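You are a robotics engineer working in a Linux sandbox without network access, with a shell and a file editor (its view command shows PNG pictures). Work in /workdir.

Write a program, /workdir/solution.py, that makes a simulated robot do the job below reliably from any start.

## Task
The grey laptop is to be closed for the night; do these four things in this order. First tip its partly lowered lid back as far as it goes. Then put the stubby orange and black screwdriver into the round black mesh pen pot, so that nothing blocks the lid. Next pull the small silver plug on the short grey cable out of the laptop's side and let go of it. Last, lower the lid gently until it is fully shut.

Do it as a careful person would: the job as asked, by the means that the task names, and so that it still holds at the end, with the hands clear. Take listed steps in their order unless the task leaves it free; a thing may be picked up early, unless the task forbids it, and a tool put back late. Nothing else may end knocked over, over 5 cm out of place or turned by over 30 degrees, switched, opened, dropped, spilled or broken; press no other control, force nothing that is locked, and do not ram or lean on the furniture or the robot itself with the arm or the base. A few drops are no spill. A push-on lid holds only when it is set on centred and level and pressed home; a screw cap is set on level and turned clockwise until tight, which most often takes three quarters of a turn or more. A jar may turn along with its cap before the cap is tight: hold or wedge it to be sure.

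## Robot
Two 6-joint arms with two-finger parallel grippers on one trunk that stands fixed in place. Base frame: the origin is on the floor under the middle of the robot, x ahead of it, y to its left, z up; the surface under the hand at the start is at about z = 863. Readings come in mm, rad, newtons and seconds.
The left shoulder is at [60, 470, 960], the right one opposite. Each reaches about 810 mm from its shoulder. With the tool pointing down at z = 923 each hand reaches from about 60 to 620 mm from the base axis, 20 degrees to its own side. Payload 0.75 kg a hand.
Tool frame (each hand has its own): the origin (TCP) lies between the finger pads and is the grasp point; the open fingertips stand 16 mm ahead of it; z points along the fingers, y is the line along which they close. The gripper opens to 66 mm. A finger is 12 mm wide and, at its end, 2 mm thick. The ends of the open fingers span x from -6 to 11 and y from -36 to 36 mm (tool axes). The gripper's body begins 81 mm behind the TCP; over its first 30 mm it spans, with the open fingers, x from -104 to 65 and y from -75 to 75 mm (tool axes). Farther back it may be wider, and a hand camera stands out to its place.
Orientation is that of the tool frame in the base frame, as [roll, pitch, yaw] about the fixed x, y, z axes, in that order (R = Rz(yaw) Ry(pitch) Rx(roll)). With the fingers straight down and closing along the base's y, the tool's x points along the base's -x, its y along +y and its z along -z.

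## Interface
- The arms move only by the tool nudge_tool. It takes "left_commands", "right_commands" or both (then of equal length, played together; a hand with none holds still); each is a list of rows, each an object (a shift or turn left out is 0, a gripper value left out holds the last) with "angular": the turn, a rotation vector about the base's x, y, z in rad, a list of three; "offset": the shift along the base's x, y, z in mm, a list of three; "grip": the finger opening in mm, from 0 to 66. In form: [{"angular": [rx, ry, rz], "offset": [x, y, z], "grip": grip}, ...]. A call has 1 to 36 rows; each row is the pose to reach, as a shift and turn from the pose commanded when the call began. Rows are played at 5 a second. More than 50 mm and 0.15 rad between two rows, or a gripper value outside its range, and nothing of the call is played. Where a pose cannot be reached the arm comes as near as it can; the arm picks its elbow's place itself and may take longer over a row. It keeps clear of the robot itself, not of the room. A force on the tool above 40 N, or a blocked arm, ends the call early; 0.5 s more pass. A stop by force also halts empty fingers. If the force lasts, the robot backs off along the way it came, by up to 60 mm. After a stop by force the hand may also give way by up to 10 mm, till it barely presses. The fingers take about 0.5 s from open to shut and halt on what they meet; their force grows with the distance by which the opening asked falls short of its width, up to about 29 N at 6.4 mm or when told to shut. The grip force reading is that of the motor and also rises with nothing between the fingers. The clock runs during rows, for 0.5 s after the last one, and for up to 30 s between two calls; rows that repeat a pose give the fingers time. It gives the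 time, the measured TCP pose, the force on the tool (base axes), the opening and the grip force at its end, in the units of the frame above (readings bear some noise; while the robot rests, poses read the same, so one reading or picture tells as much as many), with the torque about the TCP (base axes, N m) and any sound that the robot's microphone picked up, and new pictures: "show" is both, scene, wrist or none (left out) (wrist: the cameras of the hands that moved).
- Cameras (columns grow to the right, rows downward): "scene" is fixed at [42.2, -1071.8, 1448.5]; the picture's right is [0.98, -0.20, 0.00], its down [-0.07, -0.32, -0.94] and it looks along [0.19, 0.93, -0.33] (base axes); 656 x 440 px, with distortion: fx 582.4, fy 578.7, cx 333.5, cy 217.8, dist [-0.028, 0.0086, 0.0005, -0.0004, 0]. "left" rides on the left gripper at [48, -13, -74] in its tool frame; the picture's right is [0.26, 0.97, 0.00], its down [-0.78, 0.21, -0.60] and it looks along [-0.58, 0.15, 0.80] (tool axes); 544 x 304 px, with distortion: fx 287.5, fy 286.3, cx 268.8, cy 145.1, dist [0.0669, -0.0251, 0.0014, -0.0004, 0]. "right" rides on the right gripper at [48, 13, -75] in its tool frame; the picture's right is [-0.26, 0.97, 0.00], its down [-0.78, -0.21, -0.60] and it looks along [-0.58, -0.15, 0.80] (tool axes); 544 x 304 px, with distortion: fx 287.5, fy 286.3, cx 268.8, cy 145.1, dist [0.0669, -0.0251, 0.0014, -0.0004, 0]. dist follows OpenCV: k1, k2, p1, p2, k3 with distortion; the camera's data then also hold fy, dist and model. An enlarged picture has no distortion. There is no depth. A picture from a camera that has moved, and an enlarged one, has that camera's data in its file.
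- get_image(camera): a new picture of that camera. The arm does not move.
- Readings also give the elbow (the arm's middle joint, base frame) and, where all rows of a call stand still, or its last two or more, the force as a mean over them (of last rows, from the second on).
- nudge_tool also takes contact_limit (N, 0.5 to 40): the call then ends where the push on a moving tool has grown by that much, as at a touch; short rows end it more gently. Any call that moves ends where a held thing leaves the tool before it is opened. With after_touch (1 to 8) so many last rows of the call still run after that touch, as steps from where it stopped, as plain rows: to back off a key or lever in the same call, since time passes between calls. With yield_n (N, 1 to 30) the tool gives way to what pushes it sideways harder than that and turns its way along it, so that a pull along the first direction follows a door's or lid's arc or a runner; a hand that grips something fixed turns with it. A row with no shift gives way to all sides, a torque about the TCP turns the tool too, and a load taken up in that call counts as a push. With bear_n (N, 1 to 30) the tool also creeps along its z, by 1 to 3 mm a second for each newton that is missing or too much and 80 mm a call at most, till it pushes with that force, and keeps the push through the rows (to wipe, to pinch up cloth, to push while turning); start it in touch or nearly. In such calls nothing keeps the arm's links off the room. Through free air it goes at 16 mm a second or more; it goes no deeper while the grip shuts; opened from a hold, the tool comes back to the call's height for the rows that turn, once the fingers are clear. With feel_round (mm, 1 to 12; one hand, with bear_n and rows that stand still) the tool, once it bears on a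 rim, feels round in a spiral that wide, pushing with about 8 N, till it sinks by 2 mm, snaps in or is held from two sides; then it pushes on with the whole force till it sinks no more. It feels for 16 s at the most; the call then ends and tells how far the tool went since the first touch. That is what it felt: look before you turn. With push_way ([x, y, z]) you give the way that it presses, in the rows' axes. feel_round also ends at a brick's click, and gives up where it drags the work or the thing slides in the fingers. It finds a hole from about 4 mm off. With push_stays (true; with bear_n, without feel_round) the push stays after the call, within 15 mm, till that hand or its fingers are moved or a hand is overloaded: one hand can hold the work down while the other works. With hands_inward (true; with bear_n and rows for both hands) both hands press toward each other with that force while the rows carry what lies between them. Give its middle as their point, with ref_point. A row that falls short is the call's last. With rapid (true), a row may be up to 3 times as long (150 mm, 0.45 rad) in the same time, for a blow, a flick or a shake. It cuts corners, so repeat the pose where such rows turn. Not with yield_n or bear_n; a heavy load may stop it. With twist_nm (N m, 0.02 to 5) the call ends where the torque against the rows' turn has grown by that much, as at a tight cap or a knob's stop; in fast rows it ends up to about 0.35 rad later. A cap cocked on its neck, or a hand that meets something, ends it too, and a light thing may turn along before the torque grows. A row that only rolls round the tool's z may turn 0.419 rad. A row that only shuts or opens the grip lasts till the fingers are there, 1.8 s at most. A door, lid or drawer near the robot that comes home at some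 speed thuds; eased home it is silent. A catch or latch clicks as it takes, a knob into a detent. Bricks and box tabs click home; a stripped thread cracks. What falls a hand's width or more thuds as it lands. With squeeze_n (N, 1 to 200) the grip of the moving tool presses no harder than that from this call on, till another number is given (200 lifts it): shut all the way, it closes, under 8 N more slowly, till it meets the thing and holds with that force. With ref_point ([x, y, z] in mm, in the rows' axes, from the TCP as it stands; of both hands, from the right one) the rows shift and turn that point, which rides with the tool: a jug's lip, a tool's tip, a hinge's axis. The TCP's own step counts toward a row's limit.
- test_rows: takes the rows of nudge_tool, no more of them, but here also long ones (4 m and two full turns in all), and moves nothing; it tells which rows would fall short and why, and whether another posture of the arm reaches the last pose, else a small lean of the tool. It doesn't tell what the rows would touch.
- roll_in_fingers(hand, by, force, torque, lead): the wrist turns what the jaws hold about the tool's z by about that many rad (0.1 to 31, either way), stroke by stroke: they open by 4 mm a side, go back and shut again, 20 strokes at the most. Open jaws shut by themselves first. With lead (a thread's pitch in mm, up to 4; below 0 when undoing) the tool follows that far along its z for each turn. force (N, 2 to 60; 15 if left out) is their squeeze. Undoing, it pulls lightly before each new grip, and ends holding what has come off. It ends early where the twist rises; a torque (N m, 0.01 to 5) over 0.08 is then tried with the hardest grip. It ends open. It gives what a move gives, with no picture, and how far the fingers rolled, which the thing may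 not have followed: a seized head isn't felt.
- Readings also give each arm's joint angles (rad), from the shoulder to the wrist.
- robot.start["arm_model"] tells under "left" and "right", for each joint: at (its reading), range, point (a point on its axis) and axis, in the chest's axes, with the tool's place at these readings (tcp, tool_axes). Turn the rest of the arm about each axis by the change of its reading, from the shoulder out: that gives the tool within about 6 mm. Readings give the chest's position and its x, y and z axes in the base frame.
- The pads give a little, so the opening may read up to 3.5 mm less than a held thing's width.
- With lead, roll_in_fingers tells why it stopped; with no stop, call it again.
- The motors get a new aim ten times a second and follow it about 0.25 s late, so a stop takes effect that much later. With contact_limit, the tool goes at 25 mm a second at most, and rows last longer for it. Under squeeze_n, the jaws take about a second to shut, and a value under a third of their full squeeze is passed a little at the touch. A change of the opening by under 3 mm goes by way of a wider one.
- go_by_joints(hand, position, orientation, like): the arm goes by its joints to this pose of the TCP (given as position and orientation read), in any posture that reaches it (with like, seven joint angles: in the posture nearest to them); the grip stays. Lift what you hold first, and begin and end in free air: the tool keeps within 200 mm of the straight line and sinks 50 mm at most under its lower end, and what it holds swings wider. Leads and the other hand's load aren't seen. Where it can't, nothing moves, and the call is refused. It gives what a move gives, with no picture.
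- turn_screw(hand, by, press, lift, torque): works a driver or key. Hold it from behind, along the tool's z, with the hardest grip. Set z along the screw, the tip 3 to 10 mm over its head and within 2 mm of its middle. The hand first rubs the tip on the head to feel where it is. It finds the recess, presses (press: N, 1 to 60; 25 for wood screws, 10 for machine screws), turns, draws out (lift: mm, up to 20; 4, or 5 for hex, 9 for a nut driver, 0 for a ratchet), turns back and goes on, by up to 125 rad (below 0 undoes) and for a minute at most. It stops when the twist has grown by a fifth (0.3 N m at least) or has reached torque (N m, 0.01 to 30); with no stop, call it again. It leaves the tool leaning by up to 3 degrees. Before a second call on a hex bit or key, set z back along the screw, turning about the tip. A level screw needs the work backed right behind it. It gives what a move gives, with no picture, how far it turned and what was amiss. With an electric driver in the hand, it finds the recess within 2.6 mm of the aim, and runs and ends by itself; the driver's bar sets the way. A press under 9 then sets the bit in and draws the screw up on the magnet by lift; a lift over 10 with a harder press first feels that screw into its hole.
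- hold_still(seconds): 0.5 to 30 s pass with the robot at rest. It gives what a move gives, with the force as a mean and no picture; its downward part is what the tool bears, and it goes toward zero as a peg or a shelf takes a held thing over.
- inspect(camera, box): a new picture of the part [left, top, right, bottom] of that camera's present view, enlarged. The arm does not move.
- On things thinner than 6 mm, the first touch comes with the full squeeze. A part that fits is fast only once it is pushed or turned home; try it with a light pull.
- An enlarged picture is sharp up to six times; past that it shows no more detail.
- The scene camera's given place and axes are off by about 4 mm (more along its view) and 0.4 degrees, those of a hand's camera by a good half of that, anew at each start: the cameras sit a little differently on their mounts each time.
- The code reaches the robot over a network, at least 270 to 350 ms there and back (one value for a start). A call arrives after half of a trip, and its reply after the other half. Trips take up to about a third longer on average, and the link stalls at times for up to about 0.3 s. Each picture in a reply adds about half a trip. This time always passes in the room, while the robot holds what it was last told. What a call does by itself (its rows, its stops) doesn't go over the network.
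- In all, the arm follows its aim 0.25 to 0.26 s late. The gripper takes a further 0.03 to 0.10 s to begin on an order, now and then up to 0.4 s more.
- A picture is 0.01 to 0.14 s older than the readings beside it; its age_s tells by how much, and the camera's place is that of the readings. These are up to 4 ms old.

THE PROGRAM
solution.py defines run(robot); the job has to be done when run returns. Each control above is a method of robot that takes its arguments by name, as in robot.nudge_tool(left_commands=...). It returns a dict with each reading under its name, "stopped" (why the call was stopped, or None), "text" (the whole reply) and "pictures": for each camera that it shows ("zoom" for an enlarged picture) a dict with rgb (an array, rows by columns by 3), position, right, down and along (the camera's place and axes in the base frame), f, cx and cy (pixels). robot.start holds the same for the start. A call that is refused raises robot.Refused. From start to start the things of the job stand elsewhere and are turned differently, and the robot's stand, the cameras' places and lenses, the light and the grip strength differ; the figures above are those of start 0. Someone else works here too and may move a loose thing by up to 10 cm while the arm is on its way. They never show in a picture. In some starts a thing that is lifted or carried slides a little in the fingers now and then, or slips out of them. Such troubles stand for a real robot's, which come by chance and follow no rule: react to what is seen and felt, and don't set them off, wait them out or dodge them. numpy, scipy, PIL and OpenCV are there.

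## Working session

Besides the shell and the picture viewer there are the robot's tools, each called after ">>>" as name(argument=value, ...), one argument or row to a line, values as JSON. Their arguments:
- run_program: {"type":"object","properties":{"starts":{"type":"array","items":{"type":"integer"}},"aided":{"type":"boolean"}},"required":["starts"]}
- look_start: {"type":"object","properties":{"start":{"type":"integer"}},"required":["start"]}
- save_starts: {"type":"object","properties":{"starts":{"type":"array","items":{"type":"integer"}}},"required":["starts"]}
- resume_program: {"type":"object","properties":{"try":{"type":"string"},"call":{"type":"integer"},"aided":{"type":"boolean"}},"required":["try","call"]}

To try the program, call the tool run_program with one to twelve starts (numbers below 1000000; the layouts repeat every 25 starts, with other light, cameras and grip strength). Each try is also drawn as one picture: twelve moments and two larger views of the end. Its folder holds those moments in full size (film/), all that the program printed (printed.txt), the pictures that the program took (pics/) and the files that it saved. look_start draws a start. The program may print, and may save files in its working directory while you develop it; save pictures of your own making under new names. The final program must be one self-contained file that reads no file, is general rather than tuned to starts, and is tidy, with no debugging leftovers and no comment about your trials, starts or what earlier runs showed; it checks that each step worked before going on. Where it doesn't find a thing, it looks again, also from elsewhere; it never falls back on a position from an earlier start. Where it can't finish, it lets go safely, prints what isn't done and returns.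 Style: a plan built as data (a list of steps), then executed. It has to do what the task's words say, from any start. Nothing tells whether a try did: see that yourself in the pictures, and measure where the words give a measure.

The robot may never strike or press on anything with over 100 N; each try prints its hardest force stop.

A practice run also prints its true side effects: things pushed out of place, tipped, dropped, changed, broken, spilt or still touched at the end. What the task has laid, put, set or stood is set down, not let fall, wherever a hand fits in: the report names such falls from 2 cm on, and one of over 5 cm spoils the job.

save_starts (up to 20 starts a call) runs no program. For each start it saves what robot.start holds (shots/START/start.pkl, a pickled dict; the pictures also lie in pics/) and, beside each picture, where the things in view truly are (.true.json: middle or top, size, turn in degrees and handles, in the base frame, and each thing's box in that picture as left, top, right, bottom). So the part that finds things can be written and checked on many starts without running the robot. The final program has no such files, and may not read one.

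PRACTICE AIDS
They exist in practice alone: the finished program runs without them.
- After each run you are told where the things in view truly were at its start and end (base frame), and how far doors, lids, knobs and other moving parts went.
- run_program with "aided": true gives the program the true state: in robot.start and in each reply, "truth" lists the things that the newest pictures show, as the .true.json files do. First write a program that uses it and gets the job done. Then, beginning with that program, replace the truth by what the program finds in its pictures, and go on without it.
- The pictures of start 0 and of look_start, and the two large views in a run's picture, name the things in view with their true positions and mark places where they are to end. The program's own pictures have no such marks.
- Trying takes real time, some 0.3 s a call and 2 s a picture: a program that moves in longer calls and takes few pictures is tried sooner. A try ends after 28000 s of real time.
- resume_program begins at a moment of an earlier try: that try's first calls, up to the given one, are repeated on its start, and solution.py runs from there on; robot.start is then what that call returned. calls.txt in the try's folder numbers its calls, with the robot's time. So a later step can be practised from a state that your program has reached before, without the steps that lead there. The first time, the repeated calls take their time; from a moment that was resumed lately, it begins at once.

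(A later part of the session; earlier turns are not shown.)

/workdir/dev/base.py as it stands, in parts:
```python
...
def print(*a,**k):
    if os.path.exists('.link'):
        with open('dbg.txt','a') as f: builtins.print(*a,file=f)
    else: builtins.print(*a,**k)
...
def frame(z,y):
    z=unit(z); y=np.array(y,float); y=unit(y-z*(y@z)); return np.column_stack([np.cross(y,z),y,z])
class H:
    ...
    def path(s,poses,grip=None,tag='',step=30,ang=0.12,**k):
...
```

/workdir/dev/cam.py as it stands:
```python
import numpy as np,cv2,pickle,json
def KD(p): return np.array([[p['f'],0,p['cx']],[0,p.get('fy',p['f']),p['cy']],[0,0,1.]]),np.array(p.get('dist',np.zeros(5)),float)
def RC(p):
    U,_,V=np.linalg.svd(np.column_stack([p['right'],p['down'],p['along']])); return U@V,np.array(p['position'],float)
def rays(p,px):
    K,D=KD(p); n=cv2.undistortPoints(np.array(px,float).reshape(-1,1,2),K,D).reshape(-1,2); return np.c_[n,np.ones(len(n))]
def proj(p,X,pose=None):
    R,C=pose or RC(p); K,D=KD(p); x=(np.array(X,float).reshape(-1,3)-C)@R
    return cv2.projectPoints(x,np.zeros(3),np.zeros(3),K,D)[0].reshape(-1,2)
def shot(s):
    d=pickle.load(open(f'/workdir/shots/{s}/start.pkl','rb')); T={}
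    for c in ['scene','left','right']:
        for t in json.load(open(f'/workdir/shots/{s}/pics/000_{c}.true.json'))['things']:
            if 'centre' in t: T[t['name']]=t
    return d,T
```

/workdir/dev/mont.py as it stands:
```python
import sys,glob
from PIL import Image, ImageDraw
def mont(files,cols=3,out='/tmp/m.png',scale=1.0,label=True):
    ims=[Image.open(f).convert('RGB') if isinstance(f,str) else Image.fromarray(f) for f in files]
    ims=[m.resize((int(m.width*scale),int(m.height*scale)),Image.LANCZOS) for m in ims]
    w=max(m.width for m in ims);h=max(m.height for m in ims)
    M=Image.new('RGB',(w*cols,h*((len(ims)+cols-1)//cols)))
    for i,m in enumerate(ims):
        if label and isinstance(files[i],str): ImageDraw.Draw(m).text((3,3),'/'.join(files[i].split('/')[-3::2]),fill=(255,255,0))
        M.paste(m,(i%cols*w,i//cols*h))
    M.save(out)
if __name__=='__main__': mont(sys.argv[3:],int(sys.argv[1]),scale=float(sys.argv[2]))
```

View /tmp/m.png

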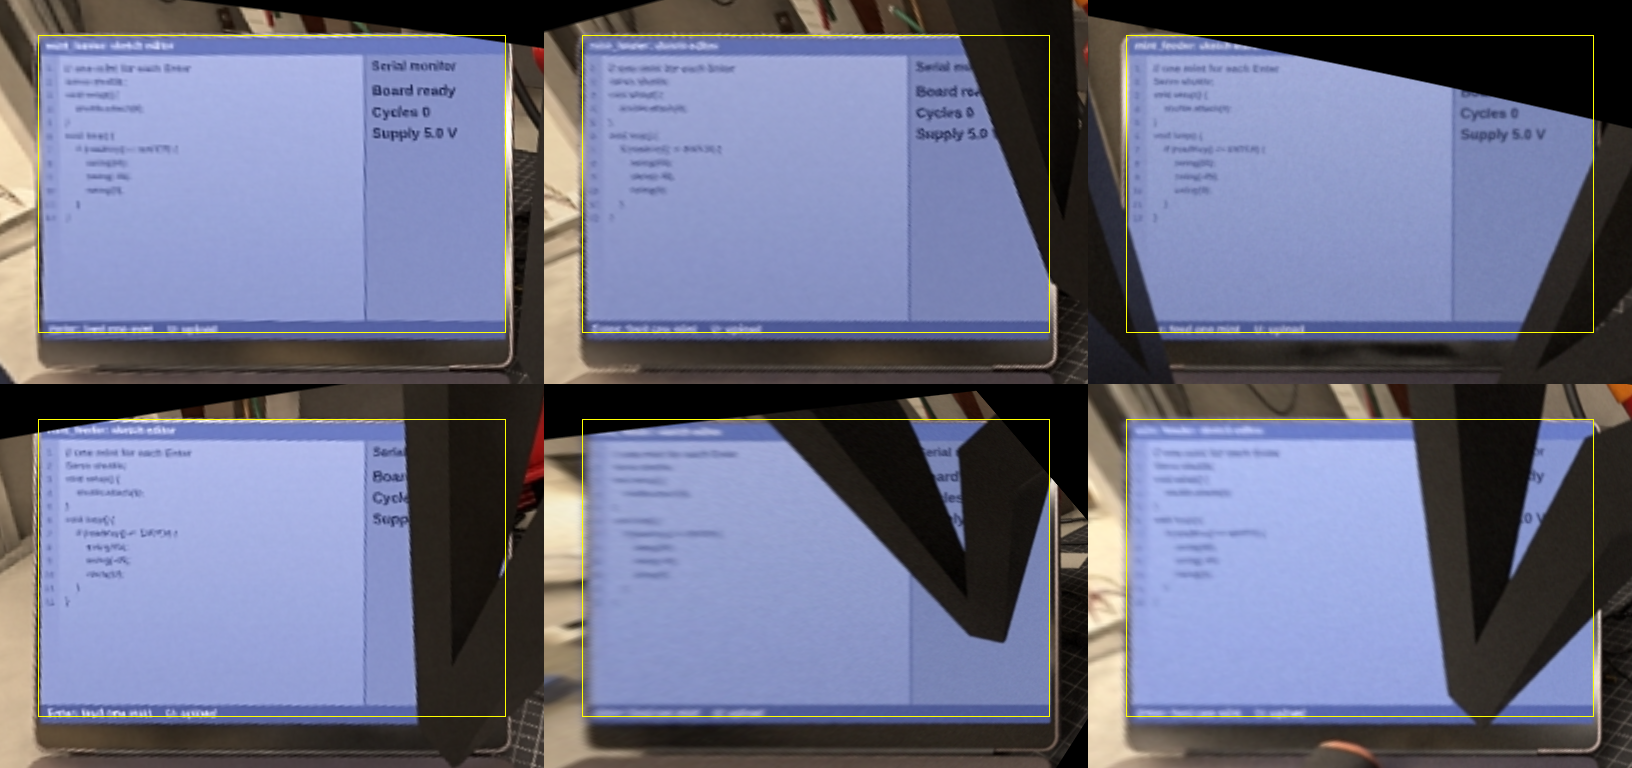

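```bash
cd /workdir; mkdir -p src; cat > src/a_geom.py <<'E'
"""Close the laptop for the night: lid back, screwdriver into the pot, plug out, lid shut.

The laptop is found by its lit screen. All places are then kept in the laptop's frame (mm):
the origin lies on the bench under the middle of the hinge, x points to the laptop's back,
y to its left and z up. The arms' readings are off by degrees, so each wrist picture that
shows the keyboard is used to work out where that hand truly is.
"""
import itertools
from collections import namedtuple

import cv2
import numpy as np
from scipy.ndimage import map_coordinates
from scipy.optimize import least_squares
from scipy.spatial import cKDTree
from scipy.spatial.transform import Rotation

X, Y, Z = np.eye(3)
DEG = np.pi / 180
BENCH_Z = 863.0

# The laptop. Places on the lid are given by their distance from the hinge.
HALF_WIDTH, DEPTH, DECK_Z, KEY_Z, HINGE_Z = 150.0, 213.0, 12.0, 13.5, 14.0
LID_LENGTH, LID_THICKNESS, LID_STOP = 210.0, 4.5, 130 * DEG
PAGE_HALF_WIDTH, PAGE_FROM, PAGE_TO = 145.5, 29.5, 195.0
KEY_WIDTHS = [[1, 1, 1, 1.15, 5.2, 1.15, 1, 1, 1, 1], [2.25] + [1] * 10 + [2.25],
              [1.75] + [1] * 11 + [1.75], [1.5] + [1] * 13, [1] * 13 + [1.5], [1.5] + [1] * 13]
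KEYS = np.array([[-113.6 + 17.55 * i, 137.75 - 19 * (sum(row[:j]) + width / 2), KEY_Z]
                 for i, row in enumerate(KEY_WIDTHS) for j, width in enumerate(row) if width < 3])
KEY_TREE = cKDTree(KEYS)

# The pen pot.
POT_RADIUS, POT_HEIGHT, POT_FLOOR = 40.0, 98.0, 4.0

# The arm and its hand (tool frame).
UPPER_ARM, FOREARM, HAND_LENGTH, ELBOW_CRANK = 305.9, 300.0, 199.7, 0.196
JOINT_LOW = np.array([-0.6, -1.2, 0.55, -2.9, 0.3, -2.9])
JOINT_HIGH = np.array([1.9, 1.17, 2.7, 2.9, 2.13, 2.9])
JOINT_PLAY = np.array([0.003, 0.016, 0.008, 0.002, 0.005, 0.003])
PARKED = np.array([0.3, -0.4, 1.6, 0.0, 1.9, 0.3])
OPEN = 66.0
FINGERTIP = np.array([2.0, 0.0, 16.0])

Pose = namedtuple("Pose", "p R")


class Trouble(Exception):
    """A step cannot be finished."""


# ---------------------------------------------------------------- geometry

def unit(v):
    v = np.asarray(v, float)
    return v / np.linalg.norm(v, axis=-1, keepdims=True)


def about_z(angle):
    c, s = np.cos(angle), np.sin(angle)
    return np.array([[c, -s, 0], [s, c, 0], [0, 0, 1]])


def about_y(angle):
    c, s = np.cos(angle), np.sin(angle)
    return np.array([[c, 0, s], [0, 1, 0], [-s, 0, c]])


def turn_between(start, end):
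    return Rotation.from_matrix(end @ start.T).as_rotvec()


def level(azimuth):
    return np.stack([np.cos(azimuth), np.sin(azimuth), np.zeros_like(azimuth)], -1)


def tilted(azimuth, tilt):
    """Tool axes with the fingers tilted from straight down toward an azimuth, closing level."""
    return about_z(azimuth) @ about_y(np.pi - tilt)


def placing(tool_point, place, R):
    """The pose with the axes R that has a point of the tool at a place."""
    return Pose(np.asarray(place, float) - R @ tool_point, R)


def shifted(pose, offset):
    return Pose(pose.p + offset, pose.R)


def on_lid(angle, radius, y):
    return np.array([-radius * np.cos(angle), y, HINGE_Z + radius * np.sin(angle)])


def grid(*axes):
    return np.stack(np.meshgrid(*axes, indexing="ij"), -1).reshape(-1, len(axes)).astype(float)


def climb(score, start, steps, rounds=5):
    """Maximise a score that takes many parameter rows at once, on ever finer grids."""
    best = np.asarray(start, float)
    moves = grid(*[(0, -step, step) for step in steps])
    for _ in range(rounds):
        for _ in range(8):
            pick = np.argmax(score(best + moves))
            if pick == 0:
                break
            best = best + moves[pick]
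        moves = moves / 2
    return best, float(score(best[None])[0])


def forward(sign, q):
    """The tool's pose from the shoulder; sign is 1 for the right arm and -1 for the left."""
    waist = about_z(sign * q[0])
    forearm = waist @ about_y(q[1] + q[2])
    R = forearm @ about_z(sign * q[3]) @ about_y(q[4]) @ about_z(sign * q[5])
    upper = waist @ about_y(q[1] + ELBOW_CRANK)
    return Pose(UPPER_ARM * upper[:, 2] + FOREARM * forearm[:, 2] + HAND_LENGTH * R[:, 2], R)


def inverse(sign, pose):
    """The elbow-up joint angles for a pose from the shoulder; out of reach, a straight arm."""
    wrist = pose.p - HAND_LENGTH * pose.R[:, 2]
    span = min(np.linalg.norm(wrist), UPPER_ARM + FOREARM - 0.01)
    waist = np.arctan2(wrist[1], wrist[0])
    rise = np.arccos((UPPER_ARM ** 2 + span ** 2 - FOREARM ** 2) / (2 * UPPER_ARM * span))
    bend = np.arccos((span ** 2 - UPPER_ARM ** 2 - FOREARM ** 2) / (2 * UPPER_ARM * FOREARM))
    shoulder = np.arctan2(np.hypot(*wrist[:2]), wrist[2]) - rise - ELBOW_CRANK
    elbow = bend + ELBOW_CRANK
    M = (about_z(waist) @ about_y(shoulder + elbow)).T @ pose.R
    return np.array([sign * waist, shoulder, elbow, sign * np.arctan2(M[1, 2], M[0, 2]),
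                     np.arccos(np.clip(M[2, 2], -1, 1)), sign * np.arctan2(M[2, 1], -M[2, 0])])


def finger_outline(side, opening, length):
    """Corners of the last part of a finger, as its own camera sees them against the room."""
    return np.array([[6.9 + 0.23 * length, 1.8 + 0.36 * length, 16 - length], [6.9, 1.8, 16],
                     [6.9, 0.3, 16], [-3.0, 0.3, 16],
                     [-3.0 - 0.34 * length, 0.3 + 0.09 * length, 16 - length]]
                    ) * [1, side, 1] + side * opening / 2 * Y

E
cat > src/b_vision.py <<'E'

# ---------------------------------------------------------------- pictures

def camera_pose(picture):
    axes = np.column_stack([picture["right"], picture["down"], picture["along"]])
    return Pose(np.array(picture["position"], float), Rotation.from_matrix(axes).as_matrix())


class View:
    """A picture with the pose of its camera; free marks the pixels that no finger covers."""

    def __init__(self, picture, pose, free=None):
        self.picture, self.pose = picture, pose
        self.rgb = np.ascontiguousarray(picture["rgb"], np.uint8)
        self.focal = np.array([picture["f"], picture.get("fy", picture["f"])], float)
        self.centre = np.array([picture["cx"], picture["cy"]], float)
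        self.dist = np.array(picture.get("dist", np.zeros(5)), float)
        self.free = np.ones(self.rgb.shape[:2], np.float32) if free is None else free

    def project(self, points):
        local = (np.asarray(points, float) - self.pose.p) @ self.pose.R
        depth = np.maximum(local[..., 2], 1e-3)
        x, y = local[..., 0] / depth, local[..., 1] / depth
        k1, k2, p1, p2, k3 = self.dist
        rr = np.minimum(x * x + y * y, 1.5)
        gain = 1 + rr * (k1 + rr * (k2 + rr * k3)) + np.clip(2 * (p1 * y + p2 * x), -0.1, 0.1)
        return np.stack([x * gain + p2 * rr, y * gain + p1 * rr], -1) * self.focal + self.centre

    def rays(self, pixels):
        ideal = (np.asarray(pixels, float).reshape(-1, 1, 2) - self.centre) / self.focal
        ideal = cv2.undistortPoints(ideal, np.eye(3), self.dist).reshape(-1, 2)
        return unit(np.c_[ideal, np.ones(len(ideal))]) @ self.pose.R.T

    def sample(self, image, points):
        pixels = self.project(points)
        return map_coordinates(image, [pixels[..., 1], pixels[..., 0]], np.float32, order=1)

    def from_above(self, image, xs, ys, z):
        """An image laid on a level plane: its values, where they are seen, and their places."""
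        places = grid(xs, ys, [z]).reshape(len(xs), len(ys), 3)
        return self.sample(image, places), self.sample(self.free, places) > 0.99, places


def meet_level(origin, rays, z):
    return origin + rays * ((z - origin[2]) / np.minimum(rays[:, 2:], -1e-3))


def page_outline(view):
    """Rays to the outline of the light blue page that fills the screen, or None."""
    rgb = cv2.GaussianBlur(view.rgb, (0, 0), 0.7).astype(np.float32)
    red, green, blue = rgb.transpose(2, 0, 1)
    bluish = (blue > 1.12 * red) & (blue > 1.08 * green) & (blue < 2.2 * red) & (green > 70)
    core = cv2.erode(bluish.astype(np.uint8), np.ones((9, 9))) > 0
    if core.sum() < 150:
        return None
    page = (bluish & (green > 0.78 * np.percentile(green[core], 70))).astype(np.uint8)
    page = cv2.morphologyEx(page, cv2.MORPH_OPEN, np.ones((5, 5)))
    contours = cv2.findContours(page, cv2.RETR_EXTERNAL, cv2.CHAIN_APPROX_NONE)[0]
    if not contours:
        return None
    largest = max(map(cv2.contourArea, contours))
    pixels = np.vstack([c[:, 0] for c in contours if cv2.contourArea(c) >= 0.25 * largest])
    inside = cv2.erode(view.free, np.ones((5, 5)), borderValue=0)[pixels[:, 1], pixels[:, 0]] > 0
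    return view.rays(pixels[inside][::3]) if inside.sum() > 90 else None


def page_misfit(eye, rays, angle):
    """The angle by which each ray passes outside (above 0) or inside the page's edge."""
    corners = np.array([on_lid(angle, radius, side * PAGE_HALF_WIDTH) for radius, side in
                        ((PAGE_FROM, 1), (PAGE_FROM, -1), (PAGE_TO, -1), (PAGE_TO, 1))]) - eye
    return (rays @ unit(np.cross(corners, np.roll(corners, -1, 0))).T).max(1)


def find_laptop(view, slack):
    """The laptop's frame and lid angle from a view whose place is known to within slack."""
    rays = page_outline(view)
    if rays is None:
        return None

    def misfit(v):
        R = about_z(v[2])
        eye = (view.pose.p + v[4] * Z - [v[0], v[1], BENCH_Z]) @ R
        return np.r_[page_misfit(eye, rays @ R, v[3]) * view.focal[0] + 0.5, v[4] / slack]

    middle = meet_level(view.pose.p, rays.mean(0, keepdims=True), BENCH_Z + 115)[0]
    fits = []
    for yaw, angle in itertools.product(np.arange(-60, 61, 30) * DEG, (65 * DEG, 115 * DEG)):
        hinge = middle - about_z(yaw) @ on_lid(angle, 112, 0)
        v = [hinge[0], hinge[1], yaw, angle, 0]
        for tolerance in (8, 1.5):
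            fit = least_squares(misfit, v, x_scale=[10, 10, 0.05, 0.05, 10], loss="cauchy",
                                f_scale=tolerance, max_nfev=40)
            v = fit.x
        if abs(v[4]) < 4 * slack and 20 * DEG < v[3] < LID_STOP + 10 * DEG:
            fits.append(fit)
    fit = min(fits, key=lambda f: f.cost, default=None)
    if fit is None or np.mean(abs(fit.fun) < 2.5) < 0.55 or np.mean(fit.fun > 8) > 0.15:
        return None
    return Pose(np.array([fit.x[0], fit.x[1], BENCH_Z]), about_z(fit.x[2])), fit.x[3]


def lid_angle(view):
    """How far the lid is open, or None where the screen does not show."""
    rays = page_outline(view)
    if rays is None:
        return None
    angles = np.arange(10, 145, 0.25) * DEG
    fits = [np.mean(np.exp(-(page_misfit(view.pose.p, rays, angle) * view.focal[0] + 0.5) ** 2 / 8))
            for angle in angles]
    return angles[np.argmax(fits)] if max(fits) > 0.35 else None


def key_legends(view, margin):
    """Places on the plane of the keys where a small light mark shows."""
    pitch = 2 / 3
    low, high = KEYS.min(0) - 10 - margin, KEYS.max(0) + 10 + margin
    grey, seen, places = view.from_above(view.rgb[..., 1], np.arange(low[0], high[0], pitch),
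                                         np.arange(low[1], high[1], pitch), KEY_Z)
    ground = np.log(cv2.medianBlur(grey.astype(np.uint8), 21).astype(np.float32) + 12)
    ink = np.clip(cv2.GaussianBlur(np.log(grey + 12), (0, 0), 0.8) - ground - 0.12, 0, 0.35)
    ink = cv2.GaussianBlur(ink, (0, 0), 3.2 / pitch, sigmaY=2.4 / pitch)
    peaks = (ink == cv2.dilate(ink, np.ones((17, 17)))) & (ink > 0.02)
    return places[peaks & (cv2.erode(seen.astype(np.uint8), np.ones((11, 11)), borderValue=0) > 0)]


def keyboard_matches(marks, margin):
    """The few turns, scalings and shifts of the marks that lay most of them on keys."""
    spots = np.ones((1000, 1000), np.uint8)
    spots[tuple(np.round(KEYS[:, :2] + 500).astype(int).T)] = 0
    nearness = np.exp(-cv2.distanceTransform(spots, cv2.DIST_L2, 5) ** 2 / 18)
    shifts = grid(*[np.arange(-margin, margin + 1, 2.5)] * 2, [0])
    middle, matches = marks.mean(0), []
    for turn, scale in itertools.product(np.arange(-8, 9, 2) * DEG, np.arange(0.88, 1.13, 0.04)):
        moved = (marks - middle) @ about_z(turn).T * scale + middle
        cells = np.clip(moved[:, :2] + shifts[:, None, :2] + 500.5, 0, 999).astype(int)
        votes = nearness[cells[..., 0], cells[..., 1]].sum(1)
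        matches.append((votes.max(), moved + shifts[votes.argmax()]))
    return [moved for _, moved in sorted(matches, key=lambda match: -match[0])[:5]]


def fit_mount(pictures, mount):
    """The camera's place on the hand, from the outline of the open fingers in its pictures."""
    view = View(pictures[0], mount)
    greys = [cv2.GaussianBlur(np.asarray(p["rgb"]).max(2).astype(np.float32), (0, 0), 0.8)
             for p in pictures]
    light = np.max(greys, 0)
    points, normals = [], []
    for side in (1, -1):
        corners = finger_outline(side, OPEN, 22)
        inside = view.project(corners).mean(0)
        for k, count in ((0, 14), (2, 10), (3, 14)):
            start, end = view.project(corners[k:k + 2])
            normal = unit([end[1] - start[1], start[0] - end[0]])
            points += list(np.linspace(corners[k], corners[k + 1], count + 2)[1:-1])
            normals += [normal * np.sign(normal @ (start - inside))] * count

    def contrast(shifts, width):
        pixels = view.project(np.array(points) - shifts[:, None])
        outer, inner = (map_coordinates(light, (pixels + w * np.array(normals)).T[::-1], order=1)
                        for w in (width, -width))
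        return ((outer - inner) / (outer + 30)).mean(0) - 1e-4 * (shifts ** 2).sum(1)

    shifts = grid(*[np.arange(-7, 7.1, 1.0)] * 3)
    shift, score = climb(lambda s: contrast(s, 1.0), shifts[contrast(shifts, 2.5).argmax()], [0.5] * 3)
    return shifted(mount, shift) if score > 0.12 else mount

E
cat > /tmp/t.py <<'E'
import sys,time; sys.path.insert(0,'/workdir/dev')
from cam import shot
exec(open('src/a_geom.py').read()+open('src/b_vision.py').read())
np.set_printoptions(precision=1,suppress=True,linewidth=200)
for s in range(25):
    d,T=shot(s);o=[];t=time.time()
    for c,sl in [('scene',8),('left',20),('right',20)]:
        p=d['pictures'][c];r=find_laptop(View(p,camera_pose(p)),sl)
        o.append(None if r is None else np.r_[r[0].p[:2]-T['laptop lid']['pivot'][:2],np.arctan2(r[0].R[1,0],r[0].R[0,0])/DEG,r[1]/DEG])
    print(s,*o,'%.1f'%(time.time()-t))
E
python3 /tmp/t.py
```

```text
0 [-2.3 -7.3 22.4 70.4] None [ 101.9 -194.1   27.    69.2] 0.5
1 [-4.5  4.6 22.8 71.1] None [ 49.6 -19.4  27.2  75. ] 0.4
2 [ 1.6 -6.9 22.3 70.4] [62.  27.  24.4 69.5] None 0.3
3 [-15.2   0.3  23.   70.3] [-19.3  -0.1  23.9  74.3] None 0.3
4 [-0.6  4.5 22.6 70.7] None [ 99.3 -97.6  87.3  86.5] 0.4
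5 [ 5.4 -2.9 22.6 70.1] [-0.9  7.5 22.  72. ] None 0.3
6 [ 4.8 -1.8 22.4 70.4] None [ 107.  -200.    21.9   68.8] 0.4
7 [-6.8 -0.2 22.1 70.2] [ 19.5 -11.8  20.5  67.4] None 0.3
8 [ 1.3  4.8 23.7 70.4] None [-66.5 -20.6  20.9  67.5] 0.4
9 [-1.  -0.5 22.1 70.1] [ -6.6 -11.3  23.3  72.1] None 0.3
10 [ 8.7  3.3 23.7 70.4] [-14.8  -2.8  23.9  72.7] None 0.3
11 [ 6.2  4.2 22.  70.2] None [-19.9   2.7  23.3  69.8] 0.3
12 [ 3.5  4.  22.5 70.4] None [-27.2   1.   21.   69.7] 0.3
13 [-0.9  6.8 22.5 70.6] None [ 42.8 -21.9  21.4  74. ] 0.3
14 [ 5.5 -0.5 23.  71. ] [ 7.9 28.8 24.1 75.4] None 0.3
15 [ 1.3 -7.6 22.1 71. ] None [ 40.9 -35.8  20.5  74.5] 0.4
16 [ 8.2  7.8 22.9 70.4] None [  34.5 -209.2   25.2   66.9] 0.4
17 [ 7.3 -3.1 21.8 70.8] [ 8.7  2.1 22.2 69.7] [  95.9 -212.9   27.1   68.4] 0.5
18 [ 5.1 -8.4 22.5 70. ] None [  97.4 -212.3   22.2   71.3] 0.5
19 [ 0.1 -6.1 22.6 70.7] None [  28.7 -206.2   28.8   65.8] 0.3
20 [ 0.1 -7.3 23.8 70.5] [-6.2 -4.2 22.6 70.9] None 0.3
21 [11.  13.7 23.2 70.7] None [ 117.4 -222.9   23.7   70. ] 0.4
22 [-6.   1.2 23.  70.2] None None 0.3
23 [ 7.6 -6.4 22.  70.2] None [17.7 -8.3 27.4 75.5] 0.4
24 [-5.3 -6.8 22.  70.4] None None 0.2
```

```bash
cd /workdir; python3 - <<'E'
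s=open('src/b_vision.py').read()
s=s.replace('''def page_misfit(eye, rays, angle):
    """The angle by which each ray passes outside (above 0) or inside the page's edge."""''','''def beyond_page(eye, rays, angle):
    """The angle by which each ray passes outside each of the page's four edges."""''')
s=s.replace("return (rays @ unit(np.cross(corners, np.roll(corners, -1, 0))).T).max(1)","return rays @ unit(np.cross(corners, np.roll(corners, -1, 0))).T")
s=s.replace('''    def misfit(v):
        R = about_z(v[2])
        eye = (view.pose.p + v[4] * Z - [v[0], v[1], BENCH_Z]) @ R
        return np.r_[page_misfit(eye, rays @ R, v[3]) * view.focal[0] + 0.5, v[4] / slack]
''','''    def beyond(v):
        R = about_z(v[2])
        eye = (view.pose.p + v[4] * Z - [v[0], v[1], BENCH_Z]) @ R
        return beyond_page(eye, rays @ R, v[3]) * view.focal[0] + 0.5

    def misfit(v):
        return np.r_[beyond(v).max(1), v[4] / slack]
''')
s=s.replace('''        return None
    return Pose(np.array([fit.x[0]''','''        return None
    if (abs(beyond(fit.x)) < 2.5).mean(0).min() < 0.03:
        return None
    return Pose(np.array([fit.x[0]''')
s=s.replace('''    fits = [np.mean(np.exp(-(page_misfit(view.pose.p, rays, angle) * view.focal[0] + 0.5) ** 2 / 8))
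            for angle in angles]
    return angles[np.argmax(fits)] if max(fits) > 0.35 else None''','''    misfit = np.array([beyond_page(view.pose.p, rays, angle).max(1) for angle in angles])
    fits = np.exp(-(misfit * view.focal[0] + 0.5) ** 2 / 8).mean(1)
    return angles[fits.argmax()] if fits.max() > 0.35 else None''')
open('src/b_vision.py','w').write(s)
E
cat > src/d_arm.py <<'E'

# ---------------------------------------------------------------- the arms

class Arm:
    """One arm, moved by true poses in the laptop's frame.

    error holds what is added to the six joint readings to give the true angles, then the
    shoulder's place; spread is its covariance. slack is how far each joint's command runs
    ahead of the joint within its friction.
    """

    FIRST_DOUBT = np.r_[np.array([1.5, 1.5, 2, 4, 3, 3]) * DEG, 8, 8, 5]
    DRIFT = np.r_[np.array([0.15, 0.15, 0.25, 0.5, 0.5, 0.5]) * DEG, 1, 1, 1]

    def __init__(self, robot, side):
        self.robot, self.side, self.reply = robot, side, robot.start
        self.sign = 1 if side == "right" else -1
        self.shoulder = np.add(robot.start["chest position"], robot.start["arm_model"][side]["point"][1])
        tool = Rotation.from_euler("xyz", self.read("orientation")).as_matrix()
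        camera = camera_pose(robot.start["pictures"][side])
        self.mount = Pose((camera.p - self.read("position")) @ tool, tool.T @ camera.R)
        self.slack = np.zeros(6)
        self.refer_to(Pose(BENCH_Z * Z, np.eye(3)))

    def refer_to(self, frame):
        """Forget what was learnt, and work in this frame from now on."""
        yaw = np.arctan2(frame.R[1, 0], frame.R[0, 0])
        self.error = np.r_[-self.sign * yaw, np.zeros(5), (self.shoulder - frame.p) @ frame.R]
        self.spread = np.diag(self.FIRST_DOUBT ** 2)
        self.fixed_at = self.joints

    def read(self, name):
        return np.array(self.reply[f"{self.side}_{name}"], float)

    @property
    def joints(self):
        return np.delete(self.read("joint angles"), 2)

    @property
    def opening(self):
        return float(self.read("grip_width"))

    @property
    def pose(self):
        return self.pose_at(self.joints)

    def pose_at(self, joints, error=None):
        error = self.error if error is None else error
        return shifted(forward(self.sign, joints + error[:6]), error[6:])

    def joints_for(self, pose):
        return inverse(self.sign, shifted(pose, -self.error[6:])) - self.error[:6]

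    def reaches(self, pose):
        joints = self.joints_for(pose)
        return bool(np.all((JOINT_LOW < joints) & (joints < JOINT_HIGH)))

    def bearing(self, place):
        """The azimuth in which a place lies from the shoulder."""
        return np.arctan2(place[1] - self.error[7], place[0] - self.error[6])

    # Moving

    def send(self, rows, **options):
        self.reply = self.robot.nudge_tool(**{f"{self.side}_commands": rows}, **options)
        return self.reply["stopped"] is None

    def play(self, path, **options):
        """Go through joint angles, one set a row, leading each joint by its friction."""
        here = self.joints
        aims = [forward(self.sign, here + self.slack)]
        for joints in path:
            step = joints - here
            self.slack = self.slack + np.minimum(abs(step) / 0.002, 1) * (np.sign(step) * JOINT_PLAY - self.slack)
            aims += self.between(aims[-1], forward(self.sign, joints + self.slack), 48, 0.145)
            here = joints
        for first in range(0, len(aims) - 1, 35):
            start = aims[first]
            rows = [{"offset": (aim.p - start.p).tolist(), "angular": turn_between(start.R, aim.R).tolist()}
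                    for aim in aims[first + 1:first + 36]]
            if not self.send(rows + rows[-1:], **options):
                self.slack = np.zeros(6)
                return False
        return True

    @staticmethod
    def between(start, end, stride, twist):
        turn = turn_between(start.R, end.R)
        count = int(max(np.linalg.norm(end.p - start.p) / stride, np.linalg.norm(turn) / twist)) + 1
        return [Pose(start.p + (end.p - start.p) * share, Rotation.from_rotvec(turn * share).as_matrix() @ start.R)
                for share in np.arange(1, count + 1) / count]

    def move(self, *poses, speed=100, **options):
        """Go straight from pose to pose at a speed in mm/s; False if something stops the arm."""
        way = [self.pose]
        for pose in poses:
            way += self.between(way[-1], pose, speed / 5, 0.1)
        return self.play([self.joints_for(pose) for pose in way[1:]], **options)

    def settle(self, pose, within, speed=60):
        """Move to a pose and correct until the tool rests within some mm of it."""
        for _ in range(4):
            if not self.move(pose, speed=speed):
                return False
            if np.linalg.norm(self.pose.p - pose.p) < within:
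                break
        return True

    def grip(self, opening, **options):
        self.send([{"grip": float(opening)}] * 3, **options)
        return self.opening

    # Seeing

    def camera_at(self, pose):
        return Pose(pose.p + pose.R @ self.mount.p, pose.R @ self.mount.R)

    def snapshot(self):
        self.send([{"offset": [0, 0, 0]}], show="wrist")
        return self.reply["pictures"][self.side], self.joints, self.opening

    def view_of(self, picture, joints, opening):
        on_hand = View(picture, self.mount)
        for side in (1, -1):
            finger = finger_outline(side, opening, 62)
            finger = np.vstack([finger, finger[0] - 45 * X])[:, None] + grid(*[(-0.7, 0.7)] * 3)
            hull = cv2.convexHull(np.clip(on_hand.project(finger.reshape(-1, 3)), -3e4, 3e4).astype(np.int32))
            cv2.fillConvexPoly(on_hand.free, hull, 0)
        return View(picture, self.camera_at(self.pose_at(joints)), on_hand.free)

    def take_fix(self, picture, joints, opening):
        """Correct the arm's error by the keyboard in a picture; False if it does not show."""
        moved = min(1.0, 0.05 + np.linalg.norm(joints - self.fixed_at))
        weight = np.linalg.cholesky(np.linalg.inv(self.spread + moved * np.diag(self.DRIFT ** 2))).T
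        margin = 55 if self.spread[3, 3] > (2 * DEG) ** 2 else 20
        view = self.view_of(picture, joints, opening)
        marks = key_legends(view, margin)
        if len(marks) < 12:
            return False
        rays = (marks - view.pose.p) @ view.pose.R
        blur = np.hypot(0.8, 0.4 * (rays ** 2).sum(1) / view.focal[0] / (view.pose.p[2] - KEY_Z))

        def landing(error):
            camera = self.camera_at(self.pose_at(joints, error))
            return meet_level(camera.p, rays @ camera.R.T, KEY_Z)

        def misfit(error, near, keys):
            off = ((landing(error) - keys)[:, :2] / blur[:, None])[near].ravel()
            return np.r_[off / (1 + off ** 2) ** 0.25, weight @ (error - self.error)]

        best, best_score = None, max(10, 0.3 * (KEY_TREE.query(marks)[0] < 13).sum())
        for places in keyboard_matches(marks, margin):
            error = self.error
            for gate in (6, 4, 2.5, 2):
                gaps, nearest = KEY_TREE.query(places)
                fit = least_squares(misfit, error, x_scale=self.DRIFT, args=(gaps < gate * blur, KEYS[nearest]),
                                    max_nfev=8)
                error, places = fit.x, landing(fit.x)
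            score = np.exp(-(KEY_TREE.query(places)[0] / blur) ** 2 / 3).sum()
            score -= 0.1 * ((weight @ (error - self.error)) ** 2).sum()
            if score > best_score:
                best, best_score = fit, score
        if best is not None:
            self.error, self.spread, self.fixed_at = best.x, np.linalg.inv(best.jac.T @ best.jac), joints
        return best is not None

    def look(self):
        shot = self.snapshot()
        self.take_fix(*shot)
        return self.view_of(*shot)

E
cat > /tmp/t.py <<'E'
import sys,time,pickle; sys.path.insert(0,'/workdir/dev')
from mont import mont
exec((open('src/a_geom.py').read()+open('src/b_vision.py').read()+open('src/d_arm.py').read()).replace("        return best is not None","        self.sc=(best_score,len(marks)); return best is not None"))
np.set_printoptions(precision=1,suppress=True,linewidth=200)
class Rb: pass
ims=[]
for r in ['005_start1','006_start3','006_start12']:
    LOG=pickle.load(open(f'runs/{r}/log.pkl','rb'));rb=Rb();rb.start=LOG[0][2]
    p=rb.start['pictures']['scene'];fr,ang=find_laptop(View(p,camera_pose(p)),8)
    for side in ['left','right']:
        V=[d for tag,s,d in LOG if tag in('c','cs') and s==side and d['pictures']]
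        if not V: continue
        A=Arm(rb,side);A.refer_to(fr)
        m=fit_mount([d['pictures'][side] for d in V[:3]],A.mount);m2=fit_mount([d['pictures'][side] for d in V[3:6]],A.mount);print(r,side,'mount',m.p-A.mount.p,m2.p-A.mount.p);A.mount=m
        E=[];L=[]
        for i,d in enumerate(V):
            A.reply=d;a=A.pose;sh=(d['pictures'][side],A.joints,A.opening);t=time.time();ok=A.take_fix(*sh);b=A.pose
            v=A.view_of(*sh);la=lid_angle(v);L.append(la/DEG if la else 0)
            E.append(np.r_[b.p-a.p,turn_between(a.R,b.R)/DEG])
            if i<2 or not ok or (i>=len(V)-4 and side=='right' and r!='005_start1'): print('  ',i,ok,'%.0f/%d'%A.sc,E[-1],A.error[:6]/DEG,A.error[6:],'%.1f'%(time.time()-t))
        print('  rms innov',np.sqrt(np.mean(np.square(E[2:]),0)),'lid',np.array(L))
        ims.append((v.rgb*(.5+.5*v.free[...,None])+(1-v.free[...,None])*[60,0,0]).astype(np.uint8))
mont(ims,3,scale=.7)
E
python3 /tmp/t.py
```

```text
005_start1 right mount [2.7 1.1 0.1] [2.7 1.1 0.1]
   0 True 19/53 [-2.   8.  12.7  4.7 -0.  -3.4] [-22.9  -0.8   0.1   4.   -1.7   1.9] [-575.  -347.5   96.8] 0.2
   1 True 39/51 [ 1.3  0.2 -2.4  0.8  0.4 -0.9] [-23.5  -0.6  -0.3   4.7  -1.4   2.2] [-576.1 -346.1   92.3] 0.2
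   20 False 10/29 [0. 0. 0. 0. 0. 0.] [-24.7  -1.8  -1.2   5.7  -2.    1. ] [-580.4 -338.2   90.3] 0.2
   21 False 11/52 [0. 0. 0. 0. 0. 0.] [-24.7  -1.8  -1.2   5.7  -2.    1. ] [-580.4 -338.2   90.3] 0.2
   22 False 11/54 [0. 0. 0. 0. 0. 0.] [-24.7  -1.8  -1.2   5.7  -2.    1. ] [-580.4 -338.2   90.3] 0.2
  rms innov [1.6 2.  3.1 0.6 0.7 0.8] lid [  0.  131.5 131.2  52.2 131.  134.  132.5   0.  126.5 133.  131.2 130.  129.5 131.2 136.5 130.2 129.2 131.5 139.2 132.    0.   53.5   0.  130.2 132.    0.  133.8 130.2 134.2 131.8 140.2 130.5 129.2
 130.8 129.5 143.2]
006_start3 left mount [-0.2  0.8 -1.2] [-0.2  0.8 -1.3]
   0 True 46/116 [-17.6  -1.    1.4   0.1  -4.6  -3.1] [26.   0.2  0.4 -4.6 -0.2 -0.1] [-221.5  476.3   96.4] 0.4
   1 True 47/65 [ 3.   0.1  2.1 -1.2 -0.4  0.4] [25.2  0.   0.5 -4.5 -1.2 -0.8] [-226.4  477.4   96.7] 0.1
  rms innov [1.  0.8 1.3 0.3 0.3 0.4] lid [135.2 130.5 130.8 130.  130.2 131.2 135.  130.8]
006_start3 right mount [ 2.6 -0.  -2.1] [ 2.4  0.1 -1.5]
   0 True 54/88 [-13.4  10.3  -3.2  -1.8  -2.7   0.6] [-21.    0.1   0.5  -3.5  -1.1   1.1] [-588.4 -388.9   95.5] 0.3
   1 True 52/61 [-0.7  1.  -0.1 -0.  -0.1 -0.1] [-21.    0.    0.6  -3.6  -1.3   1.1] [-589.8 -387.1   95.4] 0.1
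   10 True 51/60 [-0.2 -0.7  1.5  0.1  0.1  0.2] [-22.2   0.1  -0.1  -3.1  -0.8  -0.1] [-595.7 -380.2   93.6] 0.1
   11 True 60/69 [ 1.  -0.9 -0.5 -0.1 -0.1 -0.1] [-22.2   0.1  -0.1  -3.2  -0.8  -0. ] [-595.1 -380.6   93.4] 0.1
   12 True 63/71 [-0.1 -0.2  0.4 -0.   0.1 -0. ] [-22.3   0.1  -0.1  -3.2  -0.8  -0. ] [-595.  -380.6   93.6] 0.1
   13 True 40/45 [-0.3  0.2  0.  -0.   0.   0.1] [-22.2   0.1  -0.1  -3.2  -0.7  -0.1] [-595.1 -380.6   93.6] 0.1
  rms innov [0.9 1.4 1.3 0.3 0.2 0.2] lid [129.8 129.5 133.  130.5 130.  129.5 132.8 129.5   0.  130.5 130.  131.  133.5   0. ]
006_start12 left mount [-0.3 -2.  -3.6] [-0.2 -2.1 -3.7]
   0 True 50/80 [ 7.   6.1 -4.4  0.3  0.1  0.3] [21.9 -0.   0.7  0.2 -0.4 -0.4] [-238.5  590.7   96.6] 0.3
   1 True 56/77 [-0.7 -0.9  0.3  0.1  0.3 -0.2] [21.7 -0.1  0.8  0.7 -0.3 -0.9] [-239.5  588.8   97.5] 0.1
  rms innov [1.1 0.7 1.3 0.1 0.2 0.4] lid [130.2 130.5 141.5 131.2 135.5 130.2 131.2 130.5]
006_start12 right mount [-1.7 -2.   1.9] [-1.7 -1.9  1.9]
   0 True 40/72 [ 3.4  7.2 -6.4 -1.5 -2.4  0.5] [-21.5   0.4   0.2  -2.3  -2.1  -0.3] [-604.  -276.8   95.9] 0.3
   1 True 45/64 [-0.5  1.2  0.8  0.1 -0.2  0. ] [-21.6   0.2   0.2  -2.2  -2.1  -0.5] [-604.8 -275.2   95.3] 0.1
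   10 True 43/59 [ 0.7 -0.7  1.6  0.2  0.4  0.2] [-22.5  -0.3   0.5  -2.2  -0.9  -1. ] [-601.1 -270.3   95.1] 0.2
   11 True 41/59 [ 0.9 -0.6 -1.4 -0.1  0.1 -0.1] [-22.4  -0.2   0.5  -2.4  -0.9  -0.8] [-600.2 -270.9   94.5] 0.1
   12 True 37/55 [ 0.4 -0.   1.1  0.1 -0.1 -0. ] [-22.4  -0.2   0.4  -2.3  -0.9  -0.8] [-600.1 -270.9   94.6] 0.1
   13 True 19/26 [-0.  -0.   0.3  0.1 -0.   0. ] [-22.4  -0.2   0.4  -2.2  -0.9  -0.8] [-600.1 -271.    94.7] 0.1
  rms innov [0.8 1.  1.2 0.2 0.2 0.2] lid [129.5 130.  130.2 129.8 130.5 133.  127.5 130.8 131.  130.5 130.  131.  132.    0. ]
```

View /tmp/m.png

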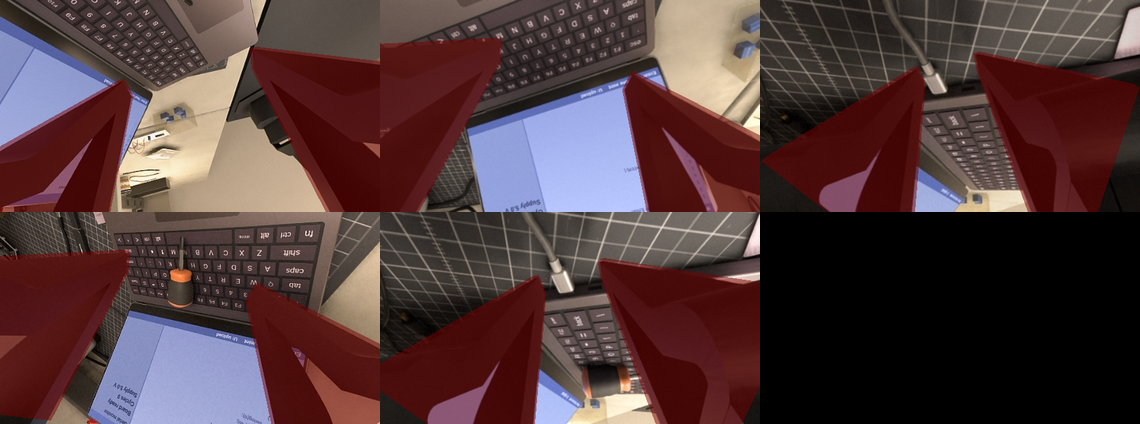

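```bash
cd /workdir; cat > /tmp/t.py <<'E'
import sys,time,pickle; sys.path.insert(0,'/workdir/dev')
from mont import mont
exec((open('src/a_geom.py').read()+open('src/b_vision.py').read()+open('src/d_arm.py').read()))
class Rb: pass
ims=[]
for r,piv,c,yaw in [('006_start3',(455.3,115.8),(292,125,892),111),('006_start12',(505.3,15.8),(445,-24,893),-164)]:
    LOG=pickle.load(open(f'runs/{r}/log.pkl','rb'));rb=Rb();rb.start=LOG[0][2]
    p=rb.start['pictures']['scene'];fr,ang=find_laptop(View(p,camera_pose(p)),8)
    c=(np.array(c)-np.r_[piv,863])@about_z(23*DEG);dd=level((yaw-23)*DEG);L=[]
    for side in ['left','right']:
        V=[d for tag,s,d in LOG if tag in('c','cs') and s==side and d['pictures']]
        A=Arm(rb,side);A.refer_to(fr);A.mount=fit_mount([d['pictures'][side] for d in V[:3]],A.mount)
        for i,d in enumerate(V):
            A.reply=d;sh=(d['pictures'][side],A.joints,A.opening);A.take_fix(*sh);v=A.view_of(*sh)
            e=unit(v.pose.p-c);n=unit(np.cross(e,dd));g=grid(np.arange(-25,25,1/6),np.arange(-60,60,1/6));P=(c+g[:,:1]*n+g[:,1:]*dd).reshape(300,720,3)
            im=np.stack([v.sample(v.rgb[...,k],P) for k in range(3)],-1).astype(np.uint8)
            for x in range(0,720,60): im[:12,x]=255;im[145:155,x]=(0,255,0)
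            for y in range(30,300,60): im[y,::4]=(0,255,0)
            L.append((abs(e@dd)+2*(1-v.sample(v.free,P).mean()),im))
    L.sort(key=lambda t:t[0]);ims+=[l[1] for l in L[:2]]
mont(ims,2)
E
python3 /tmp/t.py
```

```text
(no output)
```

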